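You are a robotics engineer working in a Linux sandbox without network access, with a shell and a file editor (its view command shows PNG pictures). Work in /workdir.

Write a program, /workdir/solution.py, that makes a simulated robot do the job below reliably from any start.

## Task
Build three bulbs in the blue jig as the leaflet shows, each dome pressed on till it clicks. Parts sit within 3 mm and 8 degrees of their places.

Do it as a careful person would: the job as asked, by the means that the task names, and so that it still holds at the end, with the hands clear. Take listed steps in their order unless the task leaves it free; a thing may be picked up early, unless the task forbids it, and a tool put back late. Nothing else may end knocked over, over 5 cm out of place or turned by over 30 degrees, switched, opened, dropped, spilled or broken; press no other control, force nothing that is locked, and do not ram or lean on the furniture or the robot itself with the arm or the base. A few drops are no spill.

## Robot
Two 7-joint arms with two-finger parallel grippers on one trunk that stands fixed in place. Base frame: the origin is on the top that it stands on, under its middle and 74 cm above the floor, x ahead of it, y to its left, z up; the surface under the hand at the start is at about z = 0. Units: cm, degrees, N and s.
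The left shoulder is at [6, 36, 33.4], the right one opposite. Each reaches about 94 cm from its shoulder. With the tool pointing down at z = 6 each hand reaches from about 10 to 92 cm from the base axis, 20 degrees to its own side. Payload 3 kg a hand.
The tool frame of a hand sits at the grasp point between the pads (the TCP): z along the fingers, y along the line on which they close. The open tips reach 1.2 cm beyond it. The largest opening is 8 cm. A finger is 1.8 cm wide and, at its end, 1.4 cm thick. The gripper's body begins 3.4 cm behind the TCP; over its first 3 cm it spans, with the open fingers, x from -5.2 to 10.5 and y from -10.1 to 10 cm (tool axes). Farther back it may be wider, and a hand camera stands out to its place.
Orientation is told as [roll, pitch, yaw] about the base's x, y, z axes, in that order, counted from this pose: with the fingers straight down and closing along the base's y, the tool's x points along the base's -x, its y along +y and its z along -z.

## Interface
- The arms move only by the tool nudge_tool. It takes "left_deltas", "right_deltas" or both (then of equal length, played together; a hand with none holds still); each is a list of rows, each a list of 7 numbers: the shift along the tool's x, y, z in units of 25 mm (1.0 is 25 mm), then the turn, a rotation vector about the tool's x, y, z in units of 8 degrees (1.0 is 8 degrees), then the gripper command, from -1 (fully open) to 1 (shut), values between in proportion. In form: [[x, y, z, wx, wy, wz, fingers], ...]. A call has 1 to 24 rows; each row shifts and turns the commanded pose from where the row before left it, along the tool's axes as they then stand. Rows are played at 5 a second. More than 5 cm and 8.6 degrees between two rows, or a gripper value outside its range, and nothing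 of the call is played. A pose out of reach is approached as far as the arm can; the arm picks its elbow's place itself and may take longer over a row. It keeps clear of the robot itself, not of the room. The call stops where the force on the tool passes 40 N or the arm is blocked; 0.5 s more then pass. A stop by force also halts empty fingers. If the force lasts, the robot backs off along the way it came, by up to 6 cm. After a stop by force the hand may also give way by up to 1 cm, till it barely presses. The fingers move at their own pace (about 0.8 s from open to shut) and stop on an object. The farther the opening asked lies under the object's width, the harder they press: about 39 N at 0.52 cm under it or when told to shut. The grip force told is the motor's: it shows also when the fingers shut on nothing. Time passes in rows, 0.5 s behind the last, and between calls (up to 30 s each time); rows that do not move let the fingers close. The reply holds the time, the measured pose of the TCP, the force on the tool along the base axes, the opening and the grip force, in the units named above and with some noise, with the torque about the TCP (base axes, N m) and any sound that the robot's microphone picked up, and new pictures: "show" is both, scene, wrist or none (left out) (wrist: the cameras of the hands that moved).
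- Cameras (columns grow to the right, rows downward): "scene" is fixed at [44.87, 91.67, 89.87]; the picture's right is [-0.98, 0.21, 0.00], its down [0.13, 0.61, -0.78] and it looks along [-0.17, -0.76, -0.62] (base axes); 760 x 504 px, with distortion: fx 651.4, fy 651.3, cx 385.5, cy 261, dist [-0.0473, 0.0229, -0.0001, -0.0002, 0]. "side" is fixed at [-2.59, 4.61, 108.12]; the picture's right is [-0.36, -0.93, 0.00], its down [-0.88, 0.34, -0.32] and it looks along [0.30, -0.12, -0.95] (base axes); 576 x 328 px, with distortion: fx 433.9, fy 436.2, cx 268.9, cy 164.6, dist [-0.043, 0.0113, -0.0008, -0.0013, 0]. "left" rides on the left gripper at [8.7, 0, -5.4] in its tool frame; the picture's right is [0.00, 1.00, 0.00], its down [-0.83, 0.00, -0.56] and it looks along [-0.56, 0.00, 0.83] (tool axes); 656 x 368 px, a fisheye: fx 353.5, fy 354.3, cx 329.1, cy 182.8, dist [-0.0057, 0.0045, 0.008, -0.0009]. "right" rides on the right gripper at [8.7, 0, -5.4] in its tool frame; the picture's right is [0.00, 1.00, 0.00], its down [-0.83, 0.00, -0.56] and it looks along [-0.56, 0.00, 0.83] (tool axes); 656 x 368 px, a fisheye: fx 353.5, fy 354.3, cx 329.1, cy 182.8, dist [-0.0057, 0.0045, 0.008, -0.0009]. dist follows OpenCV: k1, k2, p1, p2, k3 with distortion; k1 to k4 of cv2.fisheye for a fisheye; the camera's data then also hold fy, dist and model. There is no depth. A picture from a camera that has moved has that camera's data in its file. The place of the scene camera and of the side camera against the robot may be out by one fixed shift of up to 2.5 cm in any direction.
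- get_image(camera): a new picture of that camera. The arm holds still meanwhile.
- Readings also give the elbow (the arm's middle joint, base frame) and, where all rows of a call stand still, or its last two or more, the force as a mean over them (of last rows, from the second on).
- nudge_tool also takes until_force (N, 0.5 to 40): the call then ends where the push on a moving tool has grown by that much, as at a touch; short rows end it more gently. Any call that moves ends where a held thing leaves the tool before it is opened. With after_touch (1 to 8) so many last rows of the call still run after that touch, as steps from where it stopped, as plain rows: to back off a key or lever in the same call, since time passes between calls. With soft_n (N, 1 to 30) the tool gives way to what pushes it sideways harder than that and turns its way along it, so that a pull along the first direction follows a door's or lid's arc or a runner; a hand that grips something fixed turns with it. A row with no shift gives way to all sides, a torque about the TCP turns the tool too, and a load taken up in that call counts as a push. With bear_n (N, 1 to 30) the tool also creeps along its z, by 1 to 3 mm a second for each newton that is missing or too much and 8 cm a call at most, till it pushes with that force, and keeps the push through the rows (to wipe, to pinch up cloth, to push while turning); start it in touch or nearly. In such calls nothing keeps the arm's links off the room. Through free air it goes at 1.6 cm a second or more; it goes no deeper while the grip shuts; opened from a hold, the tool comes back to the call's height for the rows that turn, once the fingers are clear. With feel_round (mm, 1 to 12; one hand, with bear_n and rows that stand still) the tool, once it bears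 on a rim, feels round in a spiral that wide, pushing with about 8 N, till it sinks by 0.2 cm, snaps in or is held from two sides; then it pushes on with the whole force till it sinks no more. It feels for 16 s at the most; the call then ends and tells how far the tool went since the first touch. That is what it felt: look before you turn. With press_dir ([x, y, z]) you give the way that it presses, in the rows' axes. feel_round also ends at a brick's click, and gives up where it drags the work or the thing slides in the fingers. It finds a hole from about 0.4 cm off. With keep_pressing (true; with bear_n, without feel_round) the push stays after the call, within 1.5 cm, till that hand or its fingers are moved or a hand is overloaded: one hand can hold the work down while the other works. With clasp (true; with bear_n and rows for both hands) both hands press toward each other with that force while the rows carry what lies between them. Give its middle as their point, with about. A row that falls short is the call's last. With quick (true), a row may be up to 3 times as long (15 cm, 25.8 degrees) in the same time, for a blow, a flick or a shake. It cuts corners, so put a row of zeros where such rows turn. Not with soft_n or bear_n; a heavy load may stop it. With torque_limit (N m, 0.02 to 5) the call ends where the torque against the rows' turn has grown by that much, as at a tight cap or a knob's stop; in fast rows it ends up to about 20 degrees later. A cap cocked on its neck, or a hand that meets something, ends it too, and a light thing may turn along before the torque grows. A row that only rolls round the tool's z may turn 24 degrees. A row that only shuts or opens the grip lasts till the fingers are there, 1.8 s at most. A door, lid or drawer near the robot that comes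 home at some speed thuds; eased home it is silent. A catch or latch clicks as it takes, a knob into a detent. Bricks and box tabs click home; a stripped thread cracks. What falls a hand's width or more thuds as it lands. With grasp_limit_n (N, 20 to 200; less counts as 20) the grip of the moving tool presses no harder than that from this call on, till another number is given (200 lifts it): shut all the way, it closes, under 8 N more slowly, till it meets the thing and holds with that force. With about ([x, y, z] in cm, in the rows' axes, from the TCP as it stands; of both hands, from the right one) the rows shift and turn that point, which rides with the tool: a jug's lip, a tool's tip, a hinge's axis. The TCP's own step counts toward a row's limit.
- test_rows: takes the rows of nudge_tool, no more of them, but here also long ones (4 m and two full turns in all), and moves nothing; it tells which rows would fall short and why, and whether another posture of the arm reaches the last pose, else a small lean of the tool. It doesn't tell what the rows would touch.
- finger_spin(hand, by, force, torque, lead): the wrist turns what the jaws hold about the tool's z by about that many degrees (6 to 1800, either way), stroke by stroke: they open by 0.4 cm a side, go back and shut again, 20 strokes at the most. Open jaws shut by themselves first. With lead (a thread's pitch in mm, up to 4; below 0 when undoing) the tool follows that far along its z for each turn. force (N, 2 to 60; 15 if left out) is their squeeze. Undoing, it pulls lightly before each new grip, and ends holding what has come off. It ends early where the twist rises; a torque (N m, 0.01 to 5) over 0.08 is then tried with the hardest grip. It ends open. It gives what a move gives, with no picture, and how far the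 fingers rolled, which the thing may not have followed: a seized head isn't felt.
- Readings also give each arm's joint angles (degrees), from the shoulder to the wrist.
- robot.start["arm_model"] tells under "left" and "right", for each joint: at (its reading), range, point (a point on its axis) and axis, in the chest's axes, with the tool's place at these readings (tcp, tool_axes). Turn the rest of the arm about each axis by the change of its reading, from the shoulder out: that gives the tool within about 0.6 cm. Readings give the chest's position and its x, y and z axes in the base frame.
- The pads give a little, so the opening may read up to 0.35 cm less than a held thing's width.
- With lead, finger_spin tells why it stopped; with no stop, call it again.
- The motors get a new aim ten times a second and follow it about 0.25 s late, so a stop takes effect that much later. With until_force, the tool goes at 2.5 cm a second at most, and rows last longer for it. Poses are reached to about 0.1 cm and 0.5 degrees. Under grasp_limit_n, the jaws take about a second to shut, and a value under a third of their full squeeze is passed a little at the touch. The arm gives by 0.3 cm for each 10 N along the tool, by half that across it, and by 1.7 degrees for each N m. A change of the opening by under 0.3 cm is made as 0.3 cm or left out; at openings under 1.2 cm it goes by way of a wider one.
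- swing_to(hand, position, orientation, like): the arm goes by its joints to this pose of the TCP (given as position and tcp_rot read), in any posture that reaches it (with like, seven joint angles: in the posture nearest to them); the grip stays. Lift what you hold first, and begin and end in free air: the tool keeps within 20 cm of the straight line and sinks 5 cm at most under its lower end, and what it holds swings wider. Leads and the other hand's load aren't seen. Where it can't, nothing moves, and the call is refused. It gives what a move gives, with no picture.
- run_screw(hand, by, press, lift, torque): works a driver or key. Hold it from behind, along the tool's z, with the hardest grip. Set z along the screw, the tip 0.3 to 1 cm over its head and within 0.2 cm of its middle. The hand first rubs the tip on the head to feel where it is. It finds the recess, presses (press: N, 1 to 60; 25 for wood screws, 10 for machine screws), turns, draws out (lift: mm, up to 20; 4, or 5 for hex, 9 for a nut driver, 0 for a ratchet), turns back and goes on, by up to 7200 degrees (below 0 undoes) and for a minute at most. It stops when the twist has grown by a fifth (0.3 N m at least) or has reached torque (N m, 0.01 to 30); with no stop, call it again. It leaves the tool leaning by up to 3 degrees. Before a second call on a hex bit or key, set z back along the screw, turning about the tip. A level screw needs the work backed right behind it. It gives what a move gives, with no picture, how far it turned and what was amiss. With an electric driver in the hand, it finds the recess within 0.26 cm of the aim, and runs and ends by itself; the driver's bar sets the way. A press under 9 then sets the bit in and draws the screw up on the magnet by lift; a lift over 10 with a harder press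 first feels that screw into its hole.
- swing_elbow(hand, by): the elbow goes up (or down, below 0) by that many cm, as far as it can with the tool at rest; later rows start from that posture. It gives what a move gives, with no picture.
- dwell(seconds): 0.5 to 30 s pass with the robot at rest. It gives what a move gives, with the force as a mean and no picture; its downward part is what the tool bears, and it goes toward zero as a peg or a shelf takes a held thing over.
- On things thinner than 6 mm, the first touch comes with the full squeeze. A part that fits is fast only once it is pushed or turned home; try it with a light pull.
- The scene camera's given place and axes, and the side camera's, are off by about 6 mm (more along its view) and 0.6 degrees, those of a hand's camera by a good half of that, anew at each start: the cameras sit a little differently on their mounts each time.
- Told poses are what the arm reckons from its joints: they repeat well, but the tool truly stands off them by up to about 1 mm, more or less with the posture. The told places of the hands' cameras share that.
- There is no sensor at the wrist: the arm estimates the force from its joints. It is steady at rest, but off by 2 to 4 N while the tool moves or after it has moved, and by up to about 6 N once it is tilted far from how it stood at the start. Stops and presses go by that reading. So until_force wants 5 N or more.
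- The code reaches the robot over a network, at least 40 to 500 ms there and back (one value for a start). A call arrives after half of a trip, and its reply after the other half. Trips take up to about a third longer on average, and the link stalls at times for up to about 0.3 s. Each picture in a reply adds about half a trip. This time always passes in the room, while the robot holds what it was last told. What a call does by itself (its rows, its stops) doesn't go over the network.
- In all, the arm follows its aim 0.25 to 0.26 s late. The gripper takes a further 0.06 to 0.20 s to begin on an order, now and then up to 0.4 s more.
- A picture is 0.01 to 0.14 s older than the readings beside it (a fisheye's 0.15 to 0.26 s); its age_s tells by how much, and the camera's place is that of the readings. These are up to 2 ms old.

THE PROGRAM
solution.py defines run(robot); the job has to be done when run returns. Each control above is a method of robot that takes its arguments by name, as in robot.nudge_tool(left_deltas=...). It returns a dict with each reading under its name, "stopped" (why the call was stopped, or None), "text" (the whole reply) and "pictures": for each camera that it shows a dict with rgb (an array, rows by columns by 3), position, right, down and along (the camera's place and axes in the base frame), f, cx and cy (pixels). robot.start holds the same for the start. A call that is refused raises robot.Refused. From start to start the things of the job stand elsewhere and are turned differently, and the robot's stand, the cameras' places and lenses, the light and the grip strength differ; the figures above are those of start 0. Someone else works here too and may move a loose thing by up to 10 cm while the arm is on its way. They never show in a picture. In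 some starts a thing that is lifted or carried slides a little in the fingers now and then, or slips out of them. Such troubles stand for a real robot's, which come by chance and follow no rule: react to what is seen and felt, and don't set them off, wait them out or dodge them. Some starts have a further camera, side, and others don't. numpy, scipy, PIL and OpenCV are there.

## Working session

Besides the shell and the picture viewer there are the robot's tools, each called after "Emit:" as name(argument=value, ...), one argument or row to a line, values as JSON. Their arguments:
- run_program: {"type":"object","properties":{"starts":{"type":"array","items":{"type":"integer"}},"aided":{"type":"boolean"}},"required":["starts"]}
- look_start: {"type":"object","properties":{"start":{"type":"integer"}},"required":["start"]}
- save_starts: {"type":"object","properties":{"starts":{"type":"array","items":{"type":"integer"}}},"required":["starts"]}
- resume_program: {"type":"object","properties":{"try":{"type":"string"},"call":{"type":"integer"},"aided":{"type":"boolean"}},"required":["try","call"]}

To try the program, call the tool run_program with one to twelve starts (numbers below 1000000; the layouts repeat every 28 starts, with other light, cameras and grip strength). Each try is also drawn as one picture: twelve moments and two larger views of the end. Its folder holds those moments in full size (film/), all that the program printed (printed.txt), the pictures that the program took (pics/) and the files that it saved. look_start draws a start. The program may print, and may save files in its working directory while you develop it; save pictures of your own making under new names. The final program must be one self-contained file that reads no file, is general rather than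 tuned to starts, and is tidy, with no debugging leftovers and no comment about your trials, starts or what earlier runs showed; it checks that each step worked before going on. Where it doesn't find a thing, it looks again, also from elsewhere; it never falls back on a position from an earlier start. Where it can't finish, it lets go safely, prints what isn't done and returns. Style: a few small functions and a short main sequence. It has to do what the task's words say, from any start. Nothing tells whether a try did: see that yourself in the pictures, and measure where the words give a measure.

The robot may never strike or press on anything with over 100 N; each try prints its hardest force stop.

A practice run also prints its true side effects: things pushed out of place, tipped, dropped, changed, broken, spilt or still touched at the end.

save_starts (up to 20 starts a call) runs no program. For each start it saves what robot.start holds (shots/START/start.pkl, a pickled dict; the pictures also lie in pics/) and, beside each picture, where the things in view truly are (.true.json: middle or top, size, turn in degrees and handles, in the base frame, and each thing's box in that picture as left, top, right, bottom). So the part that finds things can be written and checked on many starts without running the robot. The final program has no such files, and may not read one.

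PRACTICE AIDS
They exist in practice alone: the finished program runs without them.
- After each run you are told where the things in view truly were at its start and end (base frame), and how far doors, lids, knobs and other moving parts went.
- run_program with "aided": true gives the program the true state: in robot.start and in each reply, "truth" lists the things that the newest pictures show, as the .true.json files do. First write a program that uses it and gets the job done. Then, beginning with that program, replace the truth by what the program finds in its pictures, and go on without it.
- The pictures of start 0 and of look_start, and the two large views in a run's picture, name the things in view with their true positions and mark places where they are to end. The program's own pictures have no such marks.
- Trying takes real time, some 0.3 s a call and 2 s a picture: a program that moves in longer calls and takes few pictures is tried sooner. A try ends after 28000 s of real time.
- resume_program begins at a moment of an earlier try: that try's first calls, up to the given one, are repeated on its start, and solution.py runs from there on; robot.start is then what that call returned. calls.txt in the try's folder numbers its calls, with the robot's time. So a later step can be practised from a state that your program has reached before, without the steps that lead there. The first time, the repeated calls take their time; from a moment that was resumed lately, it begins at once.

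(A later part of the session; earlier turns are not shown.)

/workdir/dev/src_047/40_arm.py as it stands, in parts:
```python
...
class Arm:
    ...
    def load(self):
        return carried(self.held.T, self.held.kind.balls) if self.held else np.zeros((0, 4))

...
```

```bash
cd /workdir && cut -c1-170 runs/047_start469/calls.txt | tail -90; ls runs/047_start469/film runs/047_start469/pics | head -120
```

```text
266 535.2 s swing_to
267 539.7 s swing_to
268 541.0 s dwell
269 541.2 s get_image
270 542.4 s nudge_tool
271 544.7 s nudge_tool
272 546.5 s nudge_tool
273 547.5 s nudge_tool
274 548.5 s nudge_tool
275 550.0 s nudge_tool
276 552.6 s swing_to
277 553.8 s dwell
278 554.0 s get_image
279 556.9 s swing_to
280 558.3 s nudge_tool
281 559.2 s nudge_tool
282 561.8 s nudge_tool
283 563.7 s nudge_tool
284 565.2 s nudge_tool
285 567.8 s swing_to
286 569.0 s dwell
287 569.3 s get_image
288 572.2 s nudge_tool
289 574.6 s swing_to
290 575.9 s dwell
291 576.1 s get_image
292 577.2 s nudge_tool
293 581.4 s nudge_tool
294 583.1 s nudge_tool
295 585.1 s nudge_tool
296 586.3 s swing_to
297 588.4 s swing_to
298 589.6 s dwell
299 589.9 s get_image
300 591.0 s nudge_tool
301 592.2 s nudge_tool
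302 594.6 s nudge_tool
303 595.9 s nudge_tool
304 597.1 s nudge_tool
305 598.7 s nudge_tool
306 599.6 s nudge_tool
307 600.8 s nudge_tool
308 602.6 s nudge_tool
309 603.7 s nudge_tool
310 606.2 s swing_to
311 607.4 s dwell
312 607.7 s get_image
313 610.2 s nudge_tool
314 612.9 s swing_to
315 615.2 s swing_to
316 616.5 s dwell
317 616.8 s get_image
318 617.9 s nudge_tool
319 622.0 s nudge_tool
320 623.9 s nudge_tool
321 625.2 s nudge_tool
322 627.4 s nudge_tool
323 632.7 s swing_to
324 633.8 s swing_to
325 635.0 s dwell
326 635.3 s get_image
327 637.0 s nudge_tool
328 639.7 s swing_to
329 640.9 s dwell
330 641.2 s get_image
331 643.0 s nudge_tool
332 645.2 s swing_to
333 646.4 s dwell
334 646.6 s get_image
335 647.8 s nudge_tool
336 652.0 s nudge_tool
337 653.7 s nudge_tool
338 655.7 s nudge_tool
339 657.4 s swing_to
340 658.8 s swing_to
341 660.0 s dwell
342 660.3 s get_image
343 661.4 s nudge_tool
344 662.7 s nudge_tool
345 664.9 s nudge_tool
346 666.6 s nudge_tool
347 668.0 s nudge_tool
348 669.5 s nudge_tool
349 670.5 s nudge_tool
350 671.7 s nudge_tool
351 673.3 s nudge_tool
352 674.5 s nudge_tool
353 705.3 s nudge_tool
354 708.5 s swing_to
355 712.3 s swing_to
runs/047_start469/film:
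00_0s.png
01_24s.png
02_63s.png
03_86s.png
04_120s.png
05_172s.png
06_215s.png
07_303s.png
08_386s.png
09_482s.png
10_667s.png
11_712s.png

runs/047_start469/pics:
000_left.json
000_left.png
000_right.json
000_right.png
000_scene.json
000_scene.png
000_side.json
000_side.png
012_right.json
012_right.png
016_right.json
016_right.png
019_right.json
019_right.png
023_right.json
023_right.png
027_right.json
027_right.png
030_right.json
030_right.png
041_left.json
041_left.png
045_left.json
045_left.png
049_left.json
049_left.png
054_left.json
054_left.png
058_left.json
058_left.png
061_left.json
061_left.png
065_left.json
065_left.png
069_left.json
069_left.png
073_left.json
073_left.png
077_left.json
077_left.png
086_right.json
086_right.png
094_right.json
094_right.png
105_right.json
105_right.png
109_right.json
109_right.png
114_right.json
114_right.png
123_right.json
123_right.png
132_right.json
132_right.png
136_right.json
136_right.png
140_right.json
140_right.png
148_right.json
148_right.png
158_right.json
158_right.png
164_left.json
164_left.png
170_left.json
170_left.png
185_left.json
185_left.png
195_left.json
195_left.png
207_left.json
207_left.png
212_left.json
212_left.png
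223_left.json
223_left.png
231_left.json
231_left.png
240_right.json
240_right.png
257_right.json
257_right.png
266_right.json
266_right.png
280_left.json
280_left.png
284_left.json
284_left.png
293_left.json
293_left.png
301_left.json
301_left.png
310_right.json
310_right.png
319_right.json
319_right.png
328_right.json
328_right.png
338_right.json
338_right.png
342_right.json
342_right.png
350_right.json
350_right.png
364_right.json
```

View /workdir/runs/047_start469/film.png

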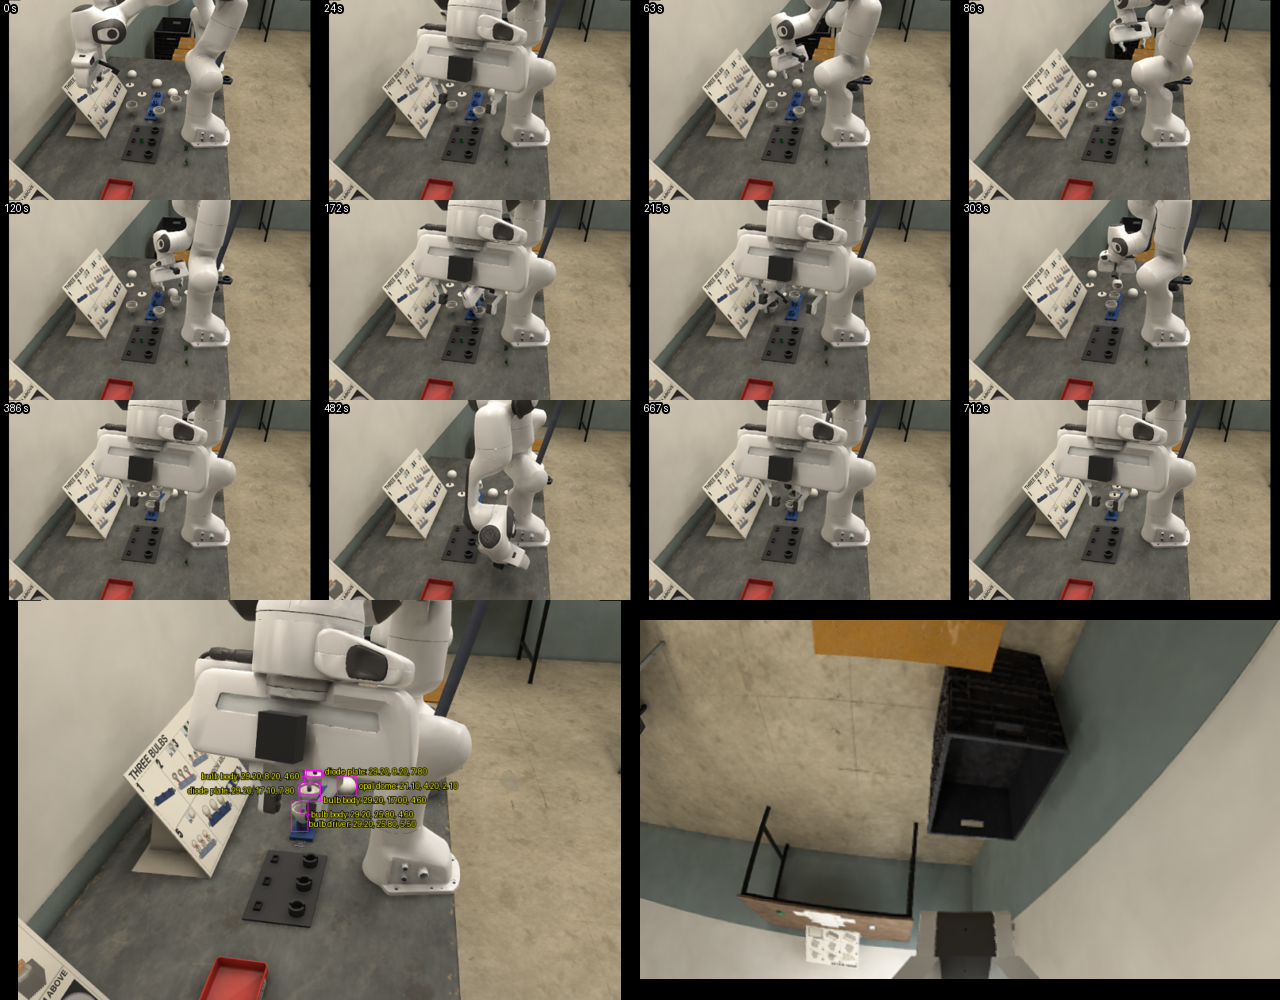

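```bash
cd /workdir && cat src/90_main.py && wc -l src/*.py && cat dev/log.py
```

```text
# ---------------------------------------------------------------- the job

def rise(arm):
    """Takes the hand and its load up, clear of all parts."""
    top = above(arm.sent, (np.vstack([hand_balls(8), arm.load]), LOOSE_HEIGHT + 2))
    if arm.sent[2, 3] < 15:
        with suppress(Stuck):
            lift(arm, max(top[2, 3], arm.sent[2, 3] + 3), slant(arm, arm.sent))


def free_hands(arms, bench):
    """Gets both hands empty and up in the free."""
    for arm in arms:
        if arm.held:
            arm.call('dwell', seconds=1)
        if not arm.holds:
            arm.held = None
        rise(arm)
        if arm.holds:
            put_aside(arm, bench)


def advance(arms, bench, kind):
    """Takes the next step toward a part of this kind in each socket."""
    if bench.unchecked:
        return check(bench, bench.unchecked)
    if not bench.loose(kind):
        search_anew(arms, bench, kind, bench.jig[:3, 3])
    plan = choose_plan(arms, bench, kind)
    if plan is None:
        raise Impasse(f'no {kind.name} can be brought into the jig')
    if not plan.part.inspected:
        inspect(arms, bench, plan.part)
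    elif isinstance(plan, Stroke):
        drag(bench, plan)
        inspect(arms, bench, plan.part)
    elif plan.part.kind is PLATE and plan.part.on_head:
        pick(bench, plan)
        pass_on(bench, plan)
    else:
        pick(bench, plan)
        (set_down if plan.socket is None else put_in)(bench, plan)


def recover(arms, bench):
    """After a step has failed: frees the hands and looks for what may have got lost."""
    where = min((arm.tool[:3, 3] for arm in arms if not arm.parked), key=lambda p: p[2], default=bench.jig[:3, 3])
    free_hands(arms, bench)
    bench.seen[:] = False
    search(arms, bench, KINDS, where, 36)


def fit_all(arms, bench, kind):
    failed = False
    for _ in range(60):
        try:
            if failed:
                recover(arms, bench)
            if not bench.open_sockets(kind) and not bench.unchecked:
                return
            advance(arms, bench, kind)
            failed = False
        except Stuck:
            failed = True
    raise Impasse(f'a {kind.name} could not be fitted')


def put_down_here(arm):
    """Lowers what the hand holds till it touches, and lets go."""
    arm.move(above(arm.sent, (arm.load, -0.5)), 1.0, until_force=6)
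    let_go(arm, min(arm.width + 1.4, 8))


def withdraw(arms, bench):
    """Parks both arms with empty hands."""
    for attempt in range(5):
        with suppress(Stuck):
            for arm in arms:
                if arm.holds and attempt > 1:
                    put_down_here(arm)
            free_hands(arms, bench)
            for arm in arms:
                arm.park(bench.solids())
            return


def not_done(bench):
    """What each socket still lacks, in words."""
    sure = [len(bulb) - bool(bench.unchecked and bench.unchecked.socket == i) for i, bulb in enumerate(bench.bulbs)]
    return '; '.join(f'socket {i + 1} lacks its ' + ', '.join(kind.name for kind in KINDS[count:])
                     for i, count in enumerate(sure) if count < len(KINDS))


def run(robot):
    reading, bench = dict(robot.start), Bench()
    arms = left, right = Arm(robot, reading, 'left'), Arm(robot, reading, 'right')
    left.other, right.other = right, left
    try:
        for arm in arms:
            lift(arm, max(arm.sent[2, 3], 36))
        withdraw(arms, bench)
        survey(arms, bench)
        for kind in KINDS:
            fit_all(arms, bench, kind)
    except (Stuck, Impasse) as trouble:
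        print(f'Not finished, as {trouble}: {not_done(bench)}.')
    withdraw(arms, bench)
   102 src/10_geom.py
    97 src/20_cam.py
    94 src/30_kin.py
    87 src/35_solids.py
   328 src/40_arm.py
   110 src/50_edges.py
   147 src/55_shapes.py
   254 src/60_find.py
   143 src/65_bench.py
   339 src/70_plan.py
   131 src/75_look.py
    97 src/78_close.py
   306 src/80_act.py
   107 src/90_main.py
  2342 total


# ======== dev logging
import pickle, time, traceback, builtins
np.set_printoptions(precision=2, suppress=True, linewidth=220)
LIMIT = 2000
_LOG = open('log.txt', 'w'); _ST = {'clock': 0, 'truth': None, 'n': 0, 'calls': 0, 'tag': []}; _T0 = time.time()
def log(*a): builtins.print('%4d %6.1f' % (_ST['calls'], _ST['clock']), '  ' * len(_ST['tag']), *a, file=_LOG, flush=True)
def fmt(a):
    if isinstance(a, Part): return '<%s %s yaw%.0f tilt%.1f m%.2f d%.0f>' % (a.kind.name, a.T[:3, 3], yaw_of(a.T[:3, 0]), tilt_of(a.T), a.match, a.distance)
    if isinstance(a, Kind): return a.name
    if isinstance(a, Stroke): return '<stroke %s %s %s %s>' % (a.arm.name, fmt(a.part), fmt(a.start), a.shift)
    if isinstance(a, Arm): return a.name
    if isinstance(a, Plan): return '<plan %s %s cost%.1f sock%s goal%s g%s>' % (a.arm.name, fmt(a.part), a.cost, a.socket, a.goal[:3, 3], rotvec(a.grasp.tool[:3, :3] @ DOWN).round())
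    if isinstance(a, np.ndarray) and a.shape == (4, 4): return 'T%s%s' % (a[:3, 3], rotvec(a[:3, :3] if a[2, 2] > 0 else a[:3, :3] @ DOWN).round(1))
    if isinstance(a, (View, Bench)) or callable(a): return ''
    if isinstance(a, (list, tuple)): return '' if a and isinstance(a[0], (Arm, View)) else '[' + ' '.join(fmt(x) for x in a) + ']'
    if isinstance(a, float): return '%.2f' % a
    return str(a)
def _wrap(name, enter):
    f = globals().get(name)
    if f is None: return
    def g(*a, **k):
        if enter: log(name, *[fmt(x) for x in a])
        _ST['tag'].append(name); t = time.process_time()
        try: r = f(*a, **k)
        except Stuck as e: log('STUCK', e); raise
        finally: _ST['tag'].pop()
        if r is not None or not enter: log('=' if enter else name + ' =', fmt(r), '(%.1fs)' % (time.process_time() - t) if time.process_time() - t > 3 else '')
        return r
    globals()[name] = g
for _n in 'find_jig calibrate search inspect pick set_down insert check recover put_aside drag'.split(): _wrap(_n, True)
for _n in 'fit_mount pocket_turn press'.split(): _wrap(_n, False)
_call = Arm.call
_TR = open('trace.txt', 'w'); _CALLS = open('calls.pkl', 'wb')
def _c(self, control, **a):
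    q0 = self.joints
    if _ST['clock'] > LIMIT: raise SystemExit
    try: r = _call(self, control, **a)
    except Stuck as e:
        log('REFUSED', control, self.name, 'from', fmt(self.tool), q0, 'to', np.array(a.get('position')), np.array(a.get('like')), 'other', self.other.joints, 'w', self.width); raise
    _ST['calls'] += 1; _ST['clock'] = r.get('clock', _ST['clock'])
    pickle.dump((control, a, {k: v for k, v in r.items() if k not in ('pictures', 'text')}), _CALLS); _CALLS.flush()
    rows = a.get(self.name + '_deltas')
    what = ('n%d g%.2f ' % (len(rows), 4 - 4 * rows[0][6]) + ' '.join('%s=%s' % (k[:5], v) for k, v in a.items() if 'deltas' not in k)) if rows else ('off%.0f' % np.abs(self.joints - a['like']).max() if 'like' in a else '')
    builtins.print('%4d %6.1f' % (_ST['calls'], _ST['clock']), '/'.join(_ST['tag'][-1:]), self.name[0], control[:5], what, fmt(self.tool), 'w%.2f' % self.width, 'F', self.told(self.name + '_ft_force').round(0), self.joints.round() if 'like' in a else '', str(r.get('stopped') or '')[:18], r.get('heard') or '', file=_TR, flush=True)
    if r.get('stopped') or r.get('heard'): log('!', str(r.get('stopped'))[11:17], str(r.get('stopped'))[30:70].replace('the force on the tool changed', 'F'), r.get('heard') or '', self.tool[:3, 3], 'w', self.width, 'foot %.2f' % (self.tool @ self.held.T)[2, 3] if self.held else '')
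    if control == 'get_image':
        _ST['n'] += 1; tr = r.get('truth'); tr = tr['things'] if isinstance(tr, dict) else tr
        pickle.dump(dict(pic=r['pictures'][self.name], p=self.tool[:3, 3], R=self.tool[:3, :3], arm=self.name, w=self.width, truth=tr, q=self.joints, qo=self.other.joints,
                         mount=self.mount, tag='/'.join(_ST['tag']), held=self.held and (self.held.kind.name, self.held.T)), open('v%03d.pkl' % _ST['n'], 'wb'))
        _ST['truth'] = tr
        log('pic', _ST['n'], self.name[0], fmt(self.tool))
    return r
Arm.call = _c
_run = run
def run(robot):
    try: _run(robot)
    except Exception: log(traceback.format_exc()); raise
    finally: log('real', time.time() - _T0, 'cpu', time.process_time())
_route = Arm.route
def _r2(self, goal, solids):
    try: return _route(self, goal, solids)
    except Stuck: log('NO ROUTE', self.name, self.joints, goal, self.chain.tool(np.array([self.joints, goal]))[:, :3, 3].ravel()); raise
Arm.route = _r2

def _true(kind, near):
    ts = [t for t in _ST['truth'] or [] if t['name'].endswith(kind.name)]
    t = min(ts, key=lambda t: np.linalg.norm(np.array(t['centre']) - near), default=None)
    return t
def _err(part, T):
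    c = apply(T, part.kind.height / 2 * Z); t = _true(part.kind, c)
    if t is None: return np.full(3, np.nan), ''
    return c - t['centre'], 'tilt %.1f/%s yaw %.0f/%s' % (tilt_of(T), t.get('tilt'), yaw_of(T[:3, 0]), t.get('yaw'))
_refit = refit
def refit(view, bench, part):
    old = part.T; r = _refit(view, bench, part); e, n = _err(part, part.T)
    log('REFIT', part.kind.name, r, 'moved', part.T[:3, 3] - old[:3, 3], 'err', e, n); return r
_mh = measure_held
def measure_held(arm, view, **k):
    old = arm.held.T; _mh(arm, view, **k); e, n = _err(arm.held, arm.tool @ arm.held.T); e0, _ = _err(arm.held, arm.tool @ old); _ST['he'] = e; _ST['R'] = arm.tool[:3, :3]
    log('HELD0' if k else 'HELD', arm.held.kind.name, 'm%.2f w%.2f' % (arm.held.match, arm.width), 'prior err', e0 @ _ST['R'], 'err', e @ _ST['R'], n)
_ms = measure_seat
def measure_seat(view, bench, socket, kind):
    r = _ms(view, bench, socket, kind); est = bench.seat(BODY, socket)[:3, 3] + r + 3.4 * Z
    t = _true(BODY, est) if bench.bulbs[socket] else None
    tc = np.array(t['centre']) if t else np.array([round(bench.jig[0, 3] - .2) + .2, round(bench.jig[1, 3]) - (socket - 1) * PITCH, 4.6])
    log('SEAT shift', r, 'err', (est - tc) @ _ST['R'], 'REL', (est - tc - _ST['he']) @ _ST['R']); return r
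def _dump(name, arms, bench):
    P = lambda p: (p.kind.name, p.T, p.match, p.distance)
    pickle.dump(dict(jig=bench.jig,tray=bench.tray,fixed=bench.fixed,screens=bench.screens,seen=bench.seen,parts=[P(p) for p in bench.parts],bulbs=[[P(p) for p in b] for b in bench.bulbs],mounts=[a.mount for a in arms],failed=[a.failed for a in arms]),open(name,'wb'))
_cp = choose_plan
def choose_plan(arms, bench, kind):
    _dump('last.pkl', arms, bench); t = time.process_time(); r = _cp(arms, bench, kind)
    if time.process_time() - t > 15: log('NOTE plan%.0fs' % (time.process_time() - t))
    return r
_fa = fit_all
def fit_all(arms, bench, kind):
    if kind is BODY:
        _dump('bench.pkl', arms, bench)
    log('=====', kind.name, [len(bench.loose(k)) for k in KINDS]); _fa(arms, bench, kind)
_fib = find_in_body
def find_in_body(view, body):
    d = _fib(view, body); t = _true(DRIVER, body[:3, 3] + 4 * Z) or dict(centre=[0, 0, 0], yaw=0)
    log('INBODY', d and '%s axis %s m%.2f' % (d.middle - body[:3, 3] * [1, 1, 0], d.T[:3, 2], d.match), 'TRUE', np.array(t['centre']) - body[:3, 3] * [1, 1, 0], t.get('tilt'), t['yaw'], t.get('foot_top_z'))
    return d
_wrap('stroke_upright', True)
```

```bash
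cd /workdir && ls runs/047_start469/pics | grep png | tail -14; cat dev/lib.py | head -60; cat runs/047_start469/pics/328_right.json | head -c 700
```

```text
293_left.png
301_left.png
310_right.png
319_right.png
328_right.png
338_right.png
342_right.png
350_right.png
364_right.png
369_right.png
379_right.png
383_right.png
387_right.png
395_right.png
import pickle, time, glob, json, sys, os
for _f in sorted(glob.glob('/workdir/src/*.py')): exec(compile(open(_f).read(), _f, 'exec'))
np.set_printoptions(precision=2, suppress=True, linewidth=200)
def loadview(f, off=None):
    d = pickle.load(open(f, 'rb')); v = View(d['pic'], tool=pose(d['p'], d['R'])); v.d = d
    if off is not None: v.T = v.told @ twist(off)
    return v
def draw(view, pts, centre=None, size=200, s=4, gain=1.0, col=None):
    im = np.clip(view.rgb[:, :, ::-1] * gain, 0, 255).astype(np.uint8)
    px = [view.project(p) if p.shape[-1] == 3 else p for p in pts]
    c = np.concatenate([p.reshape(-1, 2) for p in px]).mean(0) if centre is None else view.project(centre)
    w, h = (size, size) if np.isscalar(size) else size
    o = np.round(c - [w / 2, h / 2])
    M = np.array([[s, 0, -o[0] * s], [0, s, -o[1] * s]], float)
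    im = cv2.warpAffine(im, M, (int(w * s), int(h * s)), flags=cv2.INTER_CUBIC)
    cols = [(0, 0, 255), (0, 255, 0), (255, 255, 0), (255, 0, 255), (0, 255, 255), (255, 128, 0)]
    for i, p in enumerate(px):
        for q in p.reshape(-1, 2): cv2.circle(im, tuple(int(a) for a in np.round((q - o) * s * 4)), 4, cols[i % 6], -1, cv2.LINE_AA, 2)
    return im[::-1, ::-1].copy()
def sheet(ims, cols, out='/workdir/dev/m1.png'):
    h = max(i.shape[0] for i in ims); w = max(i.shape[1] for i in ims)
    ims = [cv2.copyMakeBorder(i, 0, h - i.shape[0], 0, w - i.shape[1], 0) for i in ims]
    while len(ims) % cols: ims.append(ims[0] * 0)
    cv2.imwrite(out, np.vstack([np.hstack(ims[i:i + cols]) for i in range(0, len(ims), cols)]))
def mkview(d, off=None):
    v = View(d['pic']); v.tool = pose(d['p'], d['R']); v.d = d
    if off is not None: v.T = v.told @ twist(off)
    if 'w' in d: hide_fingers(v, v.tool, d['w'])
    return v
def loadview(f, off=None): return mkview(pickle.load(open(f, 'rb')), off)
def show_edges(v, shape, T, size=260, s=2.5, gain=1.0, centre=None):
    e = shape(apply(inv(T), v.eye)); P = apply(T, e[:, 0]); ok = v.shows(v.project(P))
    return draw(v, [P[~ok], P[ok]], size=size, s=s, gain=gain, centre=centre)
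def things(d):
    tr=d.get('truth') or []
    return tr['things'] if isinstance(tr,dict) else tr
def runview(run, n, mount=True):
    d = pickle.load(open(sorted(glob.glob(f'/workdir/runs/*{run}/v{n:03d}.pkl'))[-1], 'rb')); v = mkview(d)
    if mount: v.T = v.told @ d['mount']
    return v
def calls_of(run):
    f=open(sorted(glob.glob(f'/workdir/runs/*{run}/calls.pkl'))[-1],'rb'); out=[]
    try:
        while True: out.append(pickle.load(f))
    except EOFError: return out
{"position": [29.31, 17.05, 21.57], "right": [-0.9157, 0.402, 0.0011], "down": [0.402, 0.9157, 0.0011], "along": [-0.0006, 0.0014, -1.0], "f": 353.5, "cx": 329.1, "cy": 182.8, "fy": 354.3, "dist": [-0.0057, 0.0045, 0.008, -0.0009], "model": "fisheye", "age_s": 0.205}
```

```bash
cd /workdir && cat src/70_plan.py
```

```text
# ---------------------------------------------------------------- planning how a part is carried

MEETING = [52, 0, 30]       # above this place, a part is passed from hand to hand


class Grasp:
    """A way to hold a part: the tool's pose in the part's frame."""

    def __init__(self, kind, tool, play, width=None):
        self.kind, self.tool = kind, tool
        self.width = width or (kind.width if kind is not DRIVER else np.abs(tool[:2, 1]) @ [1.6, 0.9])
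        self.opening = min(self.width + play, 8.0)
        self.load = carried(inv(tool), kind.balls)
        self.by_edges = kind is DRIVER and self.width > 1.2


class Plan:
    """An arm, a part and a grasp, the part's goal (in a socket or on the top) and the postures above both ends."""

    def __init__(self, cost, arm, part, grasp, goal, socket, pick, place):
        self.cost, self.arm, self.part, self.grasp = cost, arm, part, grasp
        self.goal, self.socket, self.pick, self.place = goal, socket, pick, place
        self.over = above_goal(goal @ grasp.tool, part.kind, goal, grasp.load)


class Stroke:
    """An arm that draws a part along with shut fingers: its posture, the tool's pose on the part, and the shift."""

    def __init__(self, cost, arm, part, posture, start, shift):
        self.cost, self.arm, self.part = cost, arm, part
        self.posture, self.start, self.shift = posture, start, shift


def grasps(bench, part, step, leans, play=2.1, over=0.2):
    """The grasps whose fingers close level and point downward, with their tips at least that far over the floor."""
    for angle, lean in grid(range(0, 360, step), leans):
        R, grip = pointing(angle, lean), np.interp(abs(lean), [0, 90], part.kind.grip)
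        tcp = -0.6 * (part.kind.width < 2) * R[:, 2] * [1, 1, 0] + (grip + np.abs(R[2]) @ [0.9, 0, 1.2]) * Z
        T = part.T @ pose(tcp, R)
        if abs(T[2, 1]) < 0.2 and T[2, 2] < -0.45:
            short = bench.floor(part.middle) + over - lowest(carried(T, finger_balls(0)))
            yield Grasp(part.kind, inv(part.T) @ shifted(T, max(short, 0) * Z), play)


def cap_grasps(bench, body, play):
    """The grasps that take a body by its cap when it lies or stands on its head."""
    tips = bench.floor(body.middle) + (4.4 if body.on_head else 0.2)
    for angle, lean in grid([0, 180], [45, -45, 55] if body.on_head else [0, 20, -20]):
        T = pose(apply(body.T, 1.6 * Z), pointing(yaw_of(body.T[:3, 1]) + 90 + angle, lean))
        T = above(T, (finger_balls(0), tips))
        if clearance(carried(T, PALM), body.solids) > GRAZING:
            yield Grasp(BODY, inv(body.T) @ T, play, 2.4)


def shifting_grasps(bench, part):
    step, leans = 15, [0, 18, -18, 25, -25, 32, -32, 40, -40, 45, 50, 55, 60]
    if not part.upright:
        step, leans = 90, [25, 33, 40, 50, 60, -25, -33, -40, tilt_of(part.T), -tilt_of(part.T)]
    ways = [(2.1, 0.2)] if bench.margin == ROOMY else [(2.1, 0.2), (0.9, 0.2)] + [(0.9, 0.4)] * (not part.upright)
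    found = [grasp for way in ways for grasp in grasps(bench, part, step, leans, *way)]
    if part.kind is BODY and not part.upright:
        found += cap_grasps(bench, part, ways[-1][0] + 0.5)
    return found


def above(T, *needs):
    """T raised till each of the sets of balls, given in the tool's frame, is over its height."""
    return shifted(T, max(height - lowest(carried(T, balls)) for balls, height in needs) * Z)


def slant(arm, T):
    """Close to an arm's base the hand comes down from farther out: from so far, across the line of its closing."""
    base = arm.base if arm.side * T[1, 3] > 0 else arm.other.base
    across, outward = unit(np.cross(T[:3, 1], Z)), unit((T[:3, 3] - base) * [1, 1, 0])
    nearness = np.clip(2.5 - clearance(carried(T, finger_balls(0)), arm.keep_out), 0, 2.5)
    return nearness * (across @ outward) * across


def above_part(arm, T):
    return above(shifted(T, slant(arm, T)), (hand_balls(8), LOOSE_HEIGHT + TRAVEL_MARGIN))


def above_goal(T, kind, goal, load):
    under = goal[2, 3] + (0 if goal[2, 3] < 1 else 4.0 if kind is DRIVER else 1.9 if kind is BODY else 1.1)
    return above(T, (hand_balls(8), max(goal[2, 3] + kind.height + 1.0, LOOSE_HEIGHT)), (load, under + 1.7))


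def room_on_way(T, top, hand, solids, load=np.zeros((0, 4))):
    """The least gap to the solids on the straight way up from T to top."""
    way = np.array([between(T, top, share) for share in np.linspace(0, 1, 5)])
    over_top = lowest(carried(T, hand[:len(PALM)])) - 0.1
    return min(clearance(carried(way, np.vstack([hand, load])), solids, 2.0).min(),
               over_top if over_top > TIGHT else -np.inf)


def visit(arm, T, top, hand, solids, margin, load=np.zeros((0, 4))):
    """The posture at top from which the tool can go straight down to T, and its cost."""
    room = room_on_way(T, top, hand, solids, load)
    if room < margin or clearance(carried(T, hand), arm.keep_out) < min(margin, 0):
        return None, np.inf
    q, cost = arm.posture([top, T], hand, solids, min(margin, 0))
    return q, cost + 1.5 * max(1.5 - room, 0) + (180 - tilt_of(T)) / 24


def pick_posture(arm, bench, part, grasp):
    T = part.T @ grasp.tool
    return visit(arm, T, above_part(arm, T), hand_balls(grasp.opening), bench.solids([part]), bench.margin)


def place_posture(arm, bench, part, grasp, goal, socket):
    T = goal @ grasp.tool
    solids = bench.solids([part] + ([] if socket is None else bench.bulbs[socket]))
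    load = grasp.load[carried(T, grasp.load)[:, 2] > (0 if socket is None else 5.5)]
    top, hand = above_goal(T, part.kind, goal, grasp.load), hand_balls(min(grasp.width + 1.4, 8))
    return visit(arm, T, top, hand, solids, max(bench.margin, TIGHT), load)


def unhandiness(arm, T):
    """A quick guess at what the arm's posture costs with the tool at T."""
    out = T[:3, 3] - arm.base
    return (abs(wrap(yaw_of(-T[:3, 0]) - yaw_of(out))) / 120 + abs(np.hypot(*out[:2]) - 52) / 25
            + (180 - tilt_of(T)) / 24)


def risk(arm, part, grasp):
    """The cost of taking a driver askew or a body by its cap, and of a grasp like one that has failed."""
    missed = sum(other is arm and gap(T, part.T @ grasp.tool)[1] < 20 for other, T in part.missed)
    askew = (part.kind is DRIVER) * (abs(grasp.tool[0, 1]) + 3 * abs(grasp.tool[0, 1] * grasp.tool[1, 1]))
    return askew + 3 * (grasp.width < part.kind.width / 2) + (4 * missed if missed < 2 else np.inf)


def best_plan(bench, part, options, enough=4, later=lambda goal: 0):
    """The cheapest of the first few options (arm, grasp, goal, socket, extra cost) that can be carried out."""
    def guess(option):
        arm, grasp, goal, _, extra = option
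        return extra + unhandiness(arm, part.T @ grasp.tool) + unhandiness(arm, goal @ grasp.tool)

    picks, places, plans = {}, {}, []
    for arm, grasp, goal, socket, extra in sorted((option for option in options if option[-1] < np.inf), key=guess):
        if (arm, grasp) not in picks:
            picks[arm, grasp] = pick_posture(arm, bench, part, grasp)
        pick, pick_cost = picks[arm, grasp]
        if pick is None:
            continue
        key = arm, tuple((goal @ grasp.tool).round(2).flat)
        if key not in places:
            places[key] = place_posture(arm, bench, part, grasp, goal, socket)
        place, place_cost = places[key]
        if place is not None and later(goal) < np.inf:
            change = np.abs(pick - place)
            cost = pick_cost + place_cost + extra + later(goal) + change[2:6].max() / 100 + 5 * (change[0] > 150)
            plans.append(Plan(cost, arm, part, grasp, goal, socket, pick, place))
            if sum(max(3 / max(plan.cost, 3), 0.15) for plan in plans) >= enough:
                break
    return min(plans, key=lambda plan: plan.cost, default=None)


def fitting_grasps(bench, part):
    """Sets of grasps for putting the part in: the plain ones first, then those for a socket near an arm's base."""
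    leans = [10, -10, 18, -18, 25, -25, 32, -32]
    ways = [(180, [0]), (180, leans), (90, [0] + leans)] if part.kind is DRIVER else [(15, [0, 18, -18]), (15, leans)]
    return [list(grasps(bench, part, *way)) for way in ways if part.upright]


def plan_fitting(arms, bench, part, sockets, enough=4):
    """A plan that takes the part straight to one of the sockets."""
    def suits(holds, socket):
        goal = bench.seat(part.kind, socket)
        return any(place_posture(arm, bench, part, grasp, goal, socket)[0] is not None for grasp, arm in holds)

    turns = [0] if part.kind is DRIVER else [0, 180] if part.kind is BODY else range(0, 360, 30)
    sets = [list(product(found, [arm for arm in arms if arm.calibrated])) for found in fitting_grasps(bench, part)]
    options = []
    for socket in sockets:
        goals = [bench.seat(part.kind, socket) @ pose(rotation=turn(Z, angle)) for angle in turns]
        for grasp, arm in next((holds for holds in sets if suits(holds, socket)), []):
            cost = risk(arm, part, grasp)
            options += [(arm, grasp, goal, socket, cost) for goal in goals]
    return best_plan(bench, part, options, enough)


def free_spots(arms, bench, part, count=10):
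    """Places on the bare top with room round them, each with its cost."""
    spots = bench.jig[:3, 3] + grid(np.arange(-17, 18, 2), np.arange(-50, 51, 2), [0])
    solids = bench.solids([part]) + [drum(pose(arm.base), 14, (0, 20)) for arm in arms]
    solids.append(box(bench.jig, (-14, 14), (-5, 5), (0, 11)))
    room = clearance(np.stack([balls_of(spots + z * Z, 0) for z in (1, 6)], 1), solids, 10.0)
    off_reach = np.min([np.abs(np.linalg.norm(spots - arm.base, axis=1) - 52) for arm in arms], 0)
    cost = (10 - room) / 2 + off_reach / 20 + np.linalg.norm(spots - part.middle, axis=1) / 40
    cost[room < 4.5] = np.inf
    for _ in range(count):
        best = cost.argmin()
        if np.isfinite(cost[best]):
            yield spots[best], cost[best]
        cost[np.linalg.norm(spots - spots[best], axis=1) < 7] = np.inf


def plan_shifting(arms, bench, part, rest=np.eye(4), enough=4):
    """A plan that sets the part down, upright or at rest as given, on a free spot from which it can go on."""
    holds = []
    for arm in arms:
        ranked = sorted(((arm, grasp, risk(arm, part, grasp)) for grasp in shifting_grasps(bench, part)),
                        key=lambda hold: hold[2] + unhandiness(arm, part.T @ hold[1].tool))
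        holds += islice((hold for hold in ranked if pick_posture(arm, bench, part, hold[1])[0] is not None), 10)
    without, costs = bench.but(margin=ROOMY, parts=[other for other in bench.parts if other is not part]), {}

    def later(goal):
        there = Part(part.kind, goal)
        key = tuple((goal[:3, 3] if there.upright and part.kind is not DRIVER else goal).round(1).flat)
        if key not in costs:
            plan = (plan_fitting_later(arms, without, there) if there.upright
                    else plan_shifting(arms, without, there, enough=0))
            costs[key] = plan.cost if plan else np.inf
        return costs[key]

    goals = [(stood(rest, part.kind, spot, angle, 0), cost)
             for spot, cost in free_spots(arms, bench, part) for angle in range(0, 360, 30)]
    return best_plan(bench, part, [(arm, grasp, goal, None, cost + more) for arm, grasp, cost in holds
                                   for goal, more in goals], enough, later)


def plan_passing(arms, bench, plate):
    """A plan that takes a plate that lies on its knob by the edge, and holds the knob out toward the other arm."""
    tools = [pose(rotation=turn(Z, angle) @ turn(Y, lean)) @ pose(-0.55 * Z)
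             for angle, lean in grid(range(0, 360, 15), [0, 18, -18, 33, -33, 45, -45])]
    holds = [Grasp(PLATE, T, 1.4, 5.05) for T in tools if abs((plate.T @ T)[2, 1]) < 0.2
             and lowest(carried(plate.T @ T, finger_balls(5))) > bench.floor(plate.middle) + 0.15]
    rolls = turn(Z, [40, 130, 220, 310])
    goals = {arm: [pose(MEETING, turn(X, 90 * arm.side) @ roll) for roll in rolls] for arm in arms}
    return best_plan(bench, plate, [(arm, grasp, goal, None, risk(arm, plate, grasp) + tilt_of(grasp.tool) / 15)
                                    for arm, grasp in product(arms, holds) for goal in goals[arm]], 1)


def plan_freeing(arms, bench, part, enough=4):
    """A plan that stands the part on a free spot, or else brings it into a pose from which that can be done."""
    if part.on_head and part.kind is PLATE:
        return plan_passing(arms, bench, part)
    if part.on_head:
        for _ in range(12):     # being round, it may be thought of as turned any way
            part.T = part.T @ pose(rotation=turn(Z, 30))
            plan = plan_shifting(arms, bench, part, lying(Y, 90, 5.0, 2.85), 1)
            if plan:
                return plan
        return None
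    plan = plan_shifting(arms, bench, part, enough=enough)
    if plan or part.upright:
        return plan
    return plan_shifting(arms, bench, part, shifted(part.T, -bench.floor(part.middle) * Z), 1)


def touching(point, R):
    """The tool's pose with the lowest edge of the shut fingers at the point."""
    return pose(point - R @ [0.9 * np.clip(-R[2, 0] * 10, -1, 1), 0, 1.2], R)


def drag_shifts(arms, bench, part):
    """The ways in which the part is free to slide: first those after which it can be grasped, and the roomiest."""
    def free(shift):
        gaps = clearance(np.array([balls + [*(share * shift[:2]), 0.2, 0] for share in (0, 0.3, 0.6, 1)]), solids)
        return gaps.min() > min(gaps[0], 0) - 0.1 and gaps[-1] > 0 and tried.count(tuple(shift)) < 2

    def still_tight(shift):
        there = Part(part.kind, shifted(part.T, shift))
        parts = [there if other is part else other for other in bench.parts]
        return plan_freeing(arms, bench.but(parts=parts, margin=TIGHT), there, 0) is None

    solids, balls, shifts = bench.solids([part]), carried(part.T, part.kind.balls), circle(5, 0, 12)
    room = clearance(balls_of(part.middle * [1, 1, 0] + 7 * Z + shifts, 0)[:, None], solids + arms[0].keep_out, 20.0)
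    tried = [tuple(shift) for middle, shift in bench.strokes if np.linalg.norm(middle - part.middle) < 1]
    return sorted(filter(free, shifts[np.argsort(-room)]), key=still_tight)[:5]


def drag_points(part, shift):
    """Where the fingertips may start: on the part's middle or its end; behind a body, or else on top of its rim."""
    balls, way = carried(part.T, part.kind.balls), unit(shift)
    if part.kind is BODY:
        axis, high = part.T[:3, 2], balls[balls[:, 2] + balls[:, 3] > 3.2]
        behind = (high[:, 3] - (high[:, :3] - part.middle) @ way).max() + 1.7
        rim = apply(part.T, BODY.height * Z) + BODY.width / 2 * unit(Z - axis[2] * axis)
        return part.middle - behind * way + 0.8 * Z, rim - 0.4 * way
    tops = balls[:, :3] + balls[:, 3:] * Z
    tops = tops[tops[:, 2] > tops[:, 2].max() - 0.1]
    return tops.mean(0), tops[(tops @ shift).argmax()]


def plan_dragging(arms, bench, part):
    """A stroke that draws the part out of a place that is too tight for a grasp."""
    if part.kind.width > 2 and (part.upright or part.on_head):
        return None
    solids, hand = bench.solids([part]), hand_balls(0)
    for choice, shift in product((0, 1), drag_shifts(arms, bench, part)):
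        point = drag_points(part, shift)[choice]
        starts = [touching(point, pointing(*way)) for way in grid(range(0, 360, 15), [0, 20, -20, 35, -35, 50, 55])]
        visits = [(*visit(arm, T, above_part(arm, T), hand, solids, TIGHT), arm, T) for T in starts for arm in arms
                  if room_on_way(T, shifted(T, shift), hand, solids) > TIGHT]
        strokes = [Stroke(cost, arm, part, q, T, shift) for q, cost, arm, T in visits if q is not None]
        if strokes:
            return min(strokes, key=lambda stroke: stroke.cost)
    return None


def plan_fitting_later(arms, bench, part):
    """How the part could be fitted when its turn comes, with the bodies standing in the jig."""
    stage = KINDS.index(part.kind)
    later = bench.but(parts=[other for other in bench.parts if KINDS.index(other.kind) > stage],
                      bulbs=[bulb or [Part(BODY, bench.seat(BODY, i))] for i, bulb in enumerate(bench.bulbs)])
    return plan_fitting(arms, later, part, [i for i, bulb in enumerate(bench.bulbs) if len(bulb) <= stage], 0)


def in_the_way(bench, parts, places):
    """The other parts that stand near these parts or places, the nearest first."""
    wanted = np.array([part.middle for part in parts] + places)
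    away = {other: np.linalg.norm(wanted - other.middle, axis=1).min()
            for other in bench.parts if other not in parts and not other.moved}
    return [other for other in sorted(away, key=away.get) if away[other] < 14]


def plans_for(arms, bench, kind):
    """What might be done next to get a part of this kind into the jig, the most fitting first."""
    def freeing(parts):
        benches = [bench.but(margin=margin) for margin in (ROOMY, TIGHT, GRAZING)]
        return (plan_freeing(arms, narrow, part) for narrow in benches for part in parts)

    yield from (plan_dragging(arms, bench, part) for part in bench.parts if len(part.missed) > 3)
    for part in bench.parts if kind is BODY else []:        # what the bodies would box in is taken away beforehand
        near = (np.abs(apply(inv(bench.jig), part.middle)[:2]) < [PITCH + 18, 18]).all()
        if part.kind is not BODY and near and not plan_fitting_later(arms, bench, part):
            yield from freeing([part])
            yield from freeing(in_the_way(bench, [part], []))
            yield plan_dragging(arms, bench, part)
    sockets = bench.open_sockets(kind)
    parts = sorted(bench.loose(kind), key=lambda part: np.linalg.norm(part.middle - bench.jig[:3, 3]))
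    yield from (plan_fitting(arms, bench, part, sockets) for part in parts)
    yield from freeing(parts + in_the_way(bench, parts, [bench.seat(BODY, i)[:3, 3] for i in sockets]))
    yield from (plan_dragging(arms, bench, part) for part in parts)


def choose_plan(arms, bench, kind):
    return next(filter(None, plans_for(arms, bench, kind)), None)
```

```bash
cd /workdir && cat > dev/m469.py <<'EOF'
import cv2, json, glob, numpy as np
fs=sorted(glob.glob('/workdir/runs/047_start469/pics/*_right.png'))
sel=[f for f in fs if int(f.split('/')[-1][:3]) in (12,16,19,23,27,30,257,266,310,319,338,342,350,364,369,379)]
ims=[]
for f in sel:
    j=json.load(open(f[:-4]+'.json')); im=cv2.resize(cv2.imread(f),(400,224))
    cv2.putText(im,f.split('/')[-1][:3]+' '+str(np.round(j['position'])),(3,14),0,0.45,(0,255,255),1)
    ims.append(im)
cv2.imwrite('/workdir/dev/m1.png',np.vstack([np.hstack(ims[i:i+4]) for i in range(0,16,4)]))
EOF
python3 dev/m469.py
```

```text
(no output)
```

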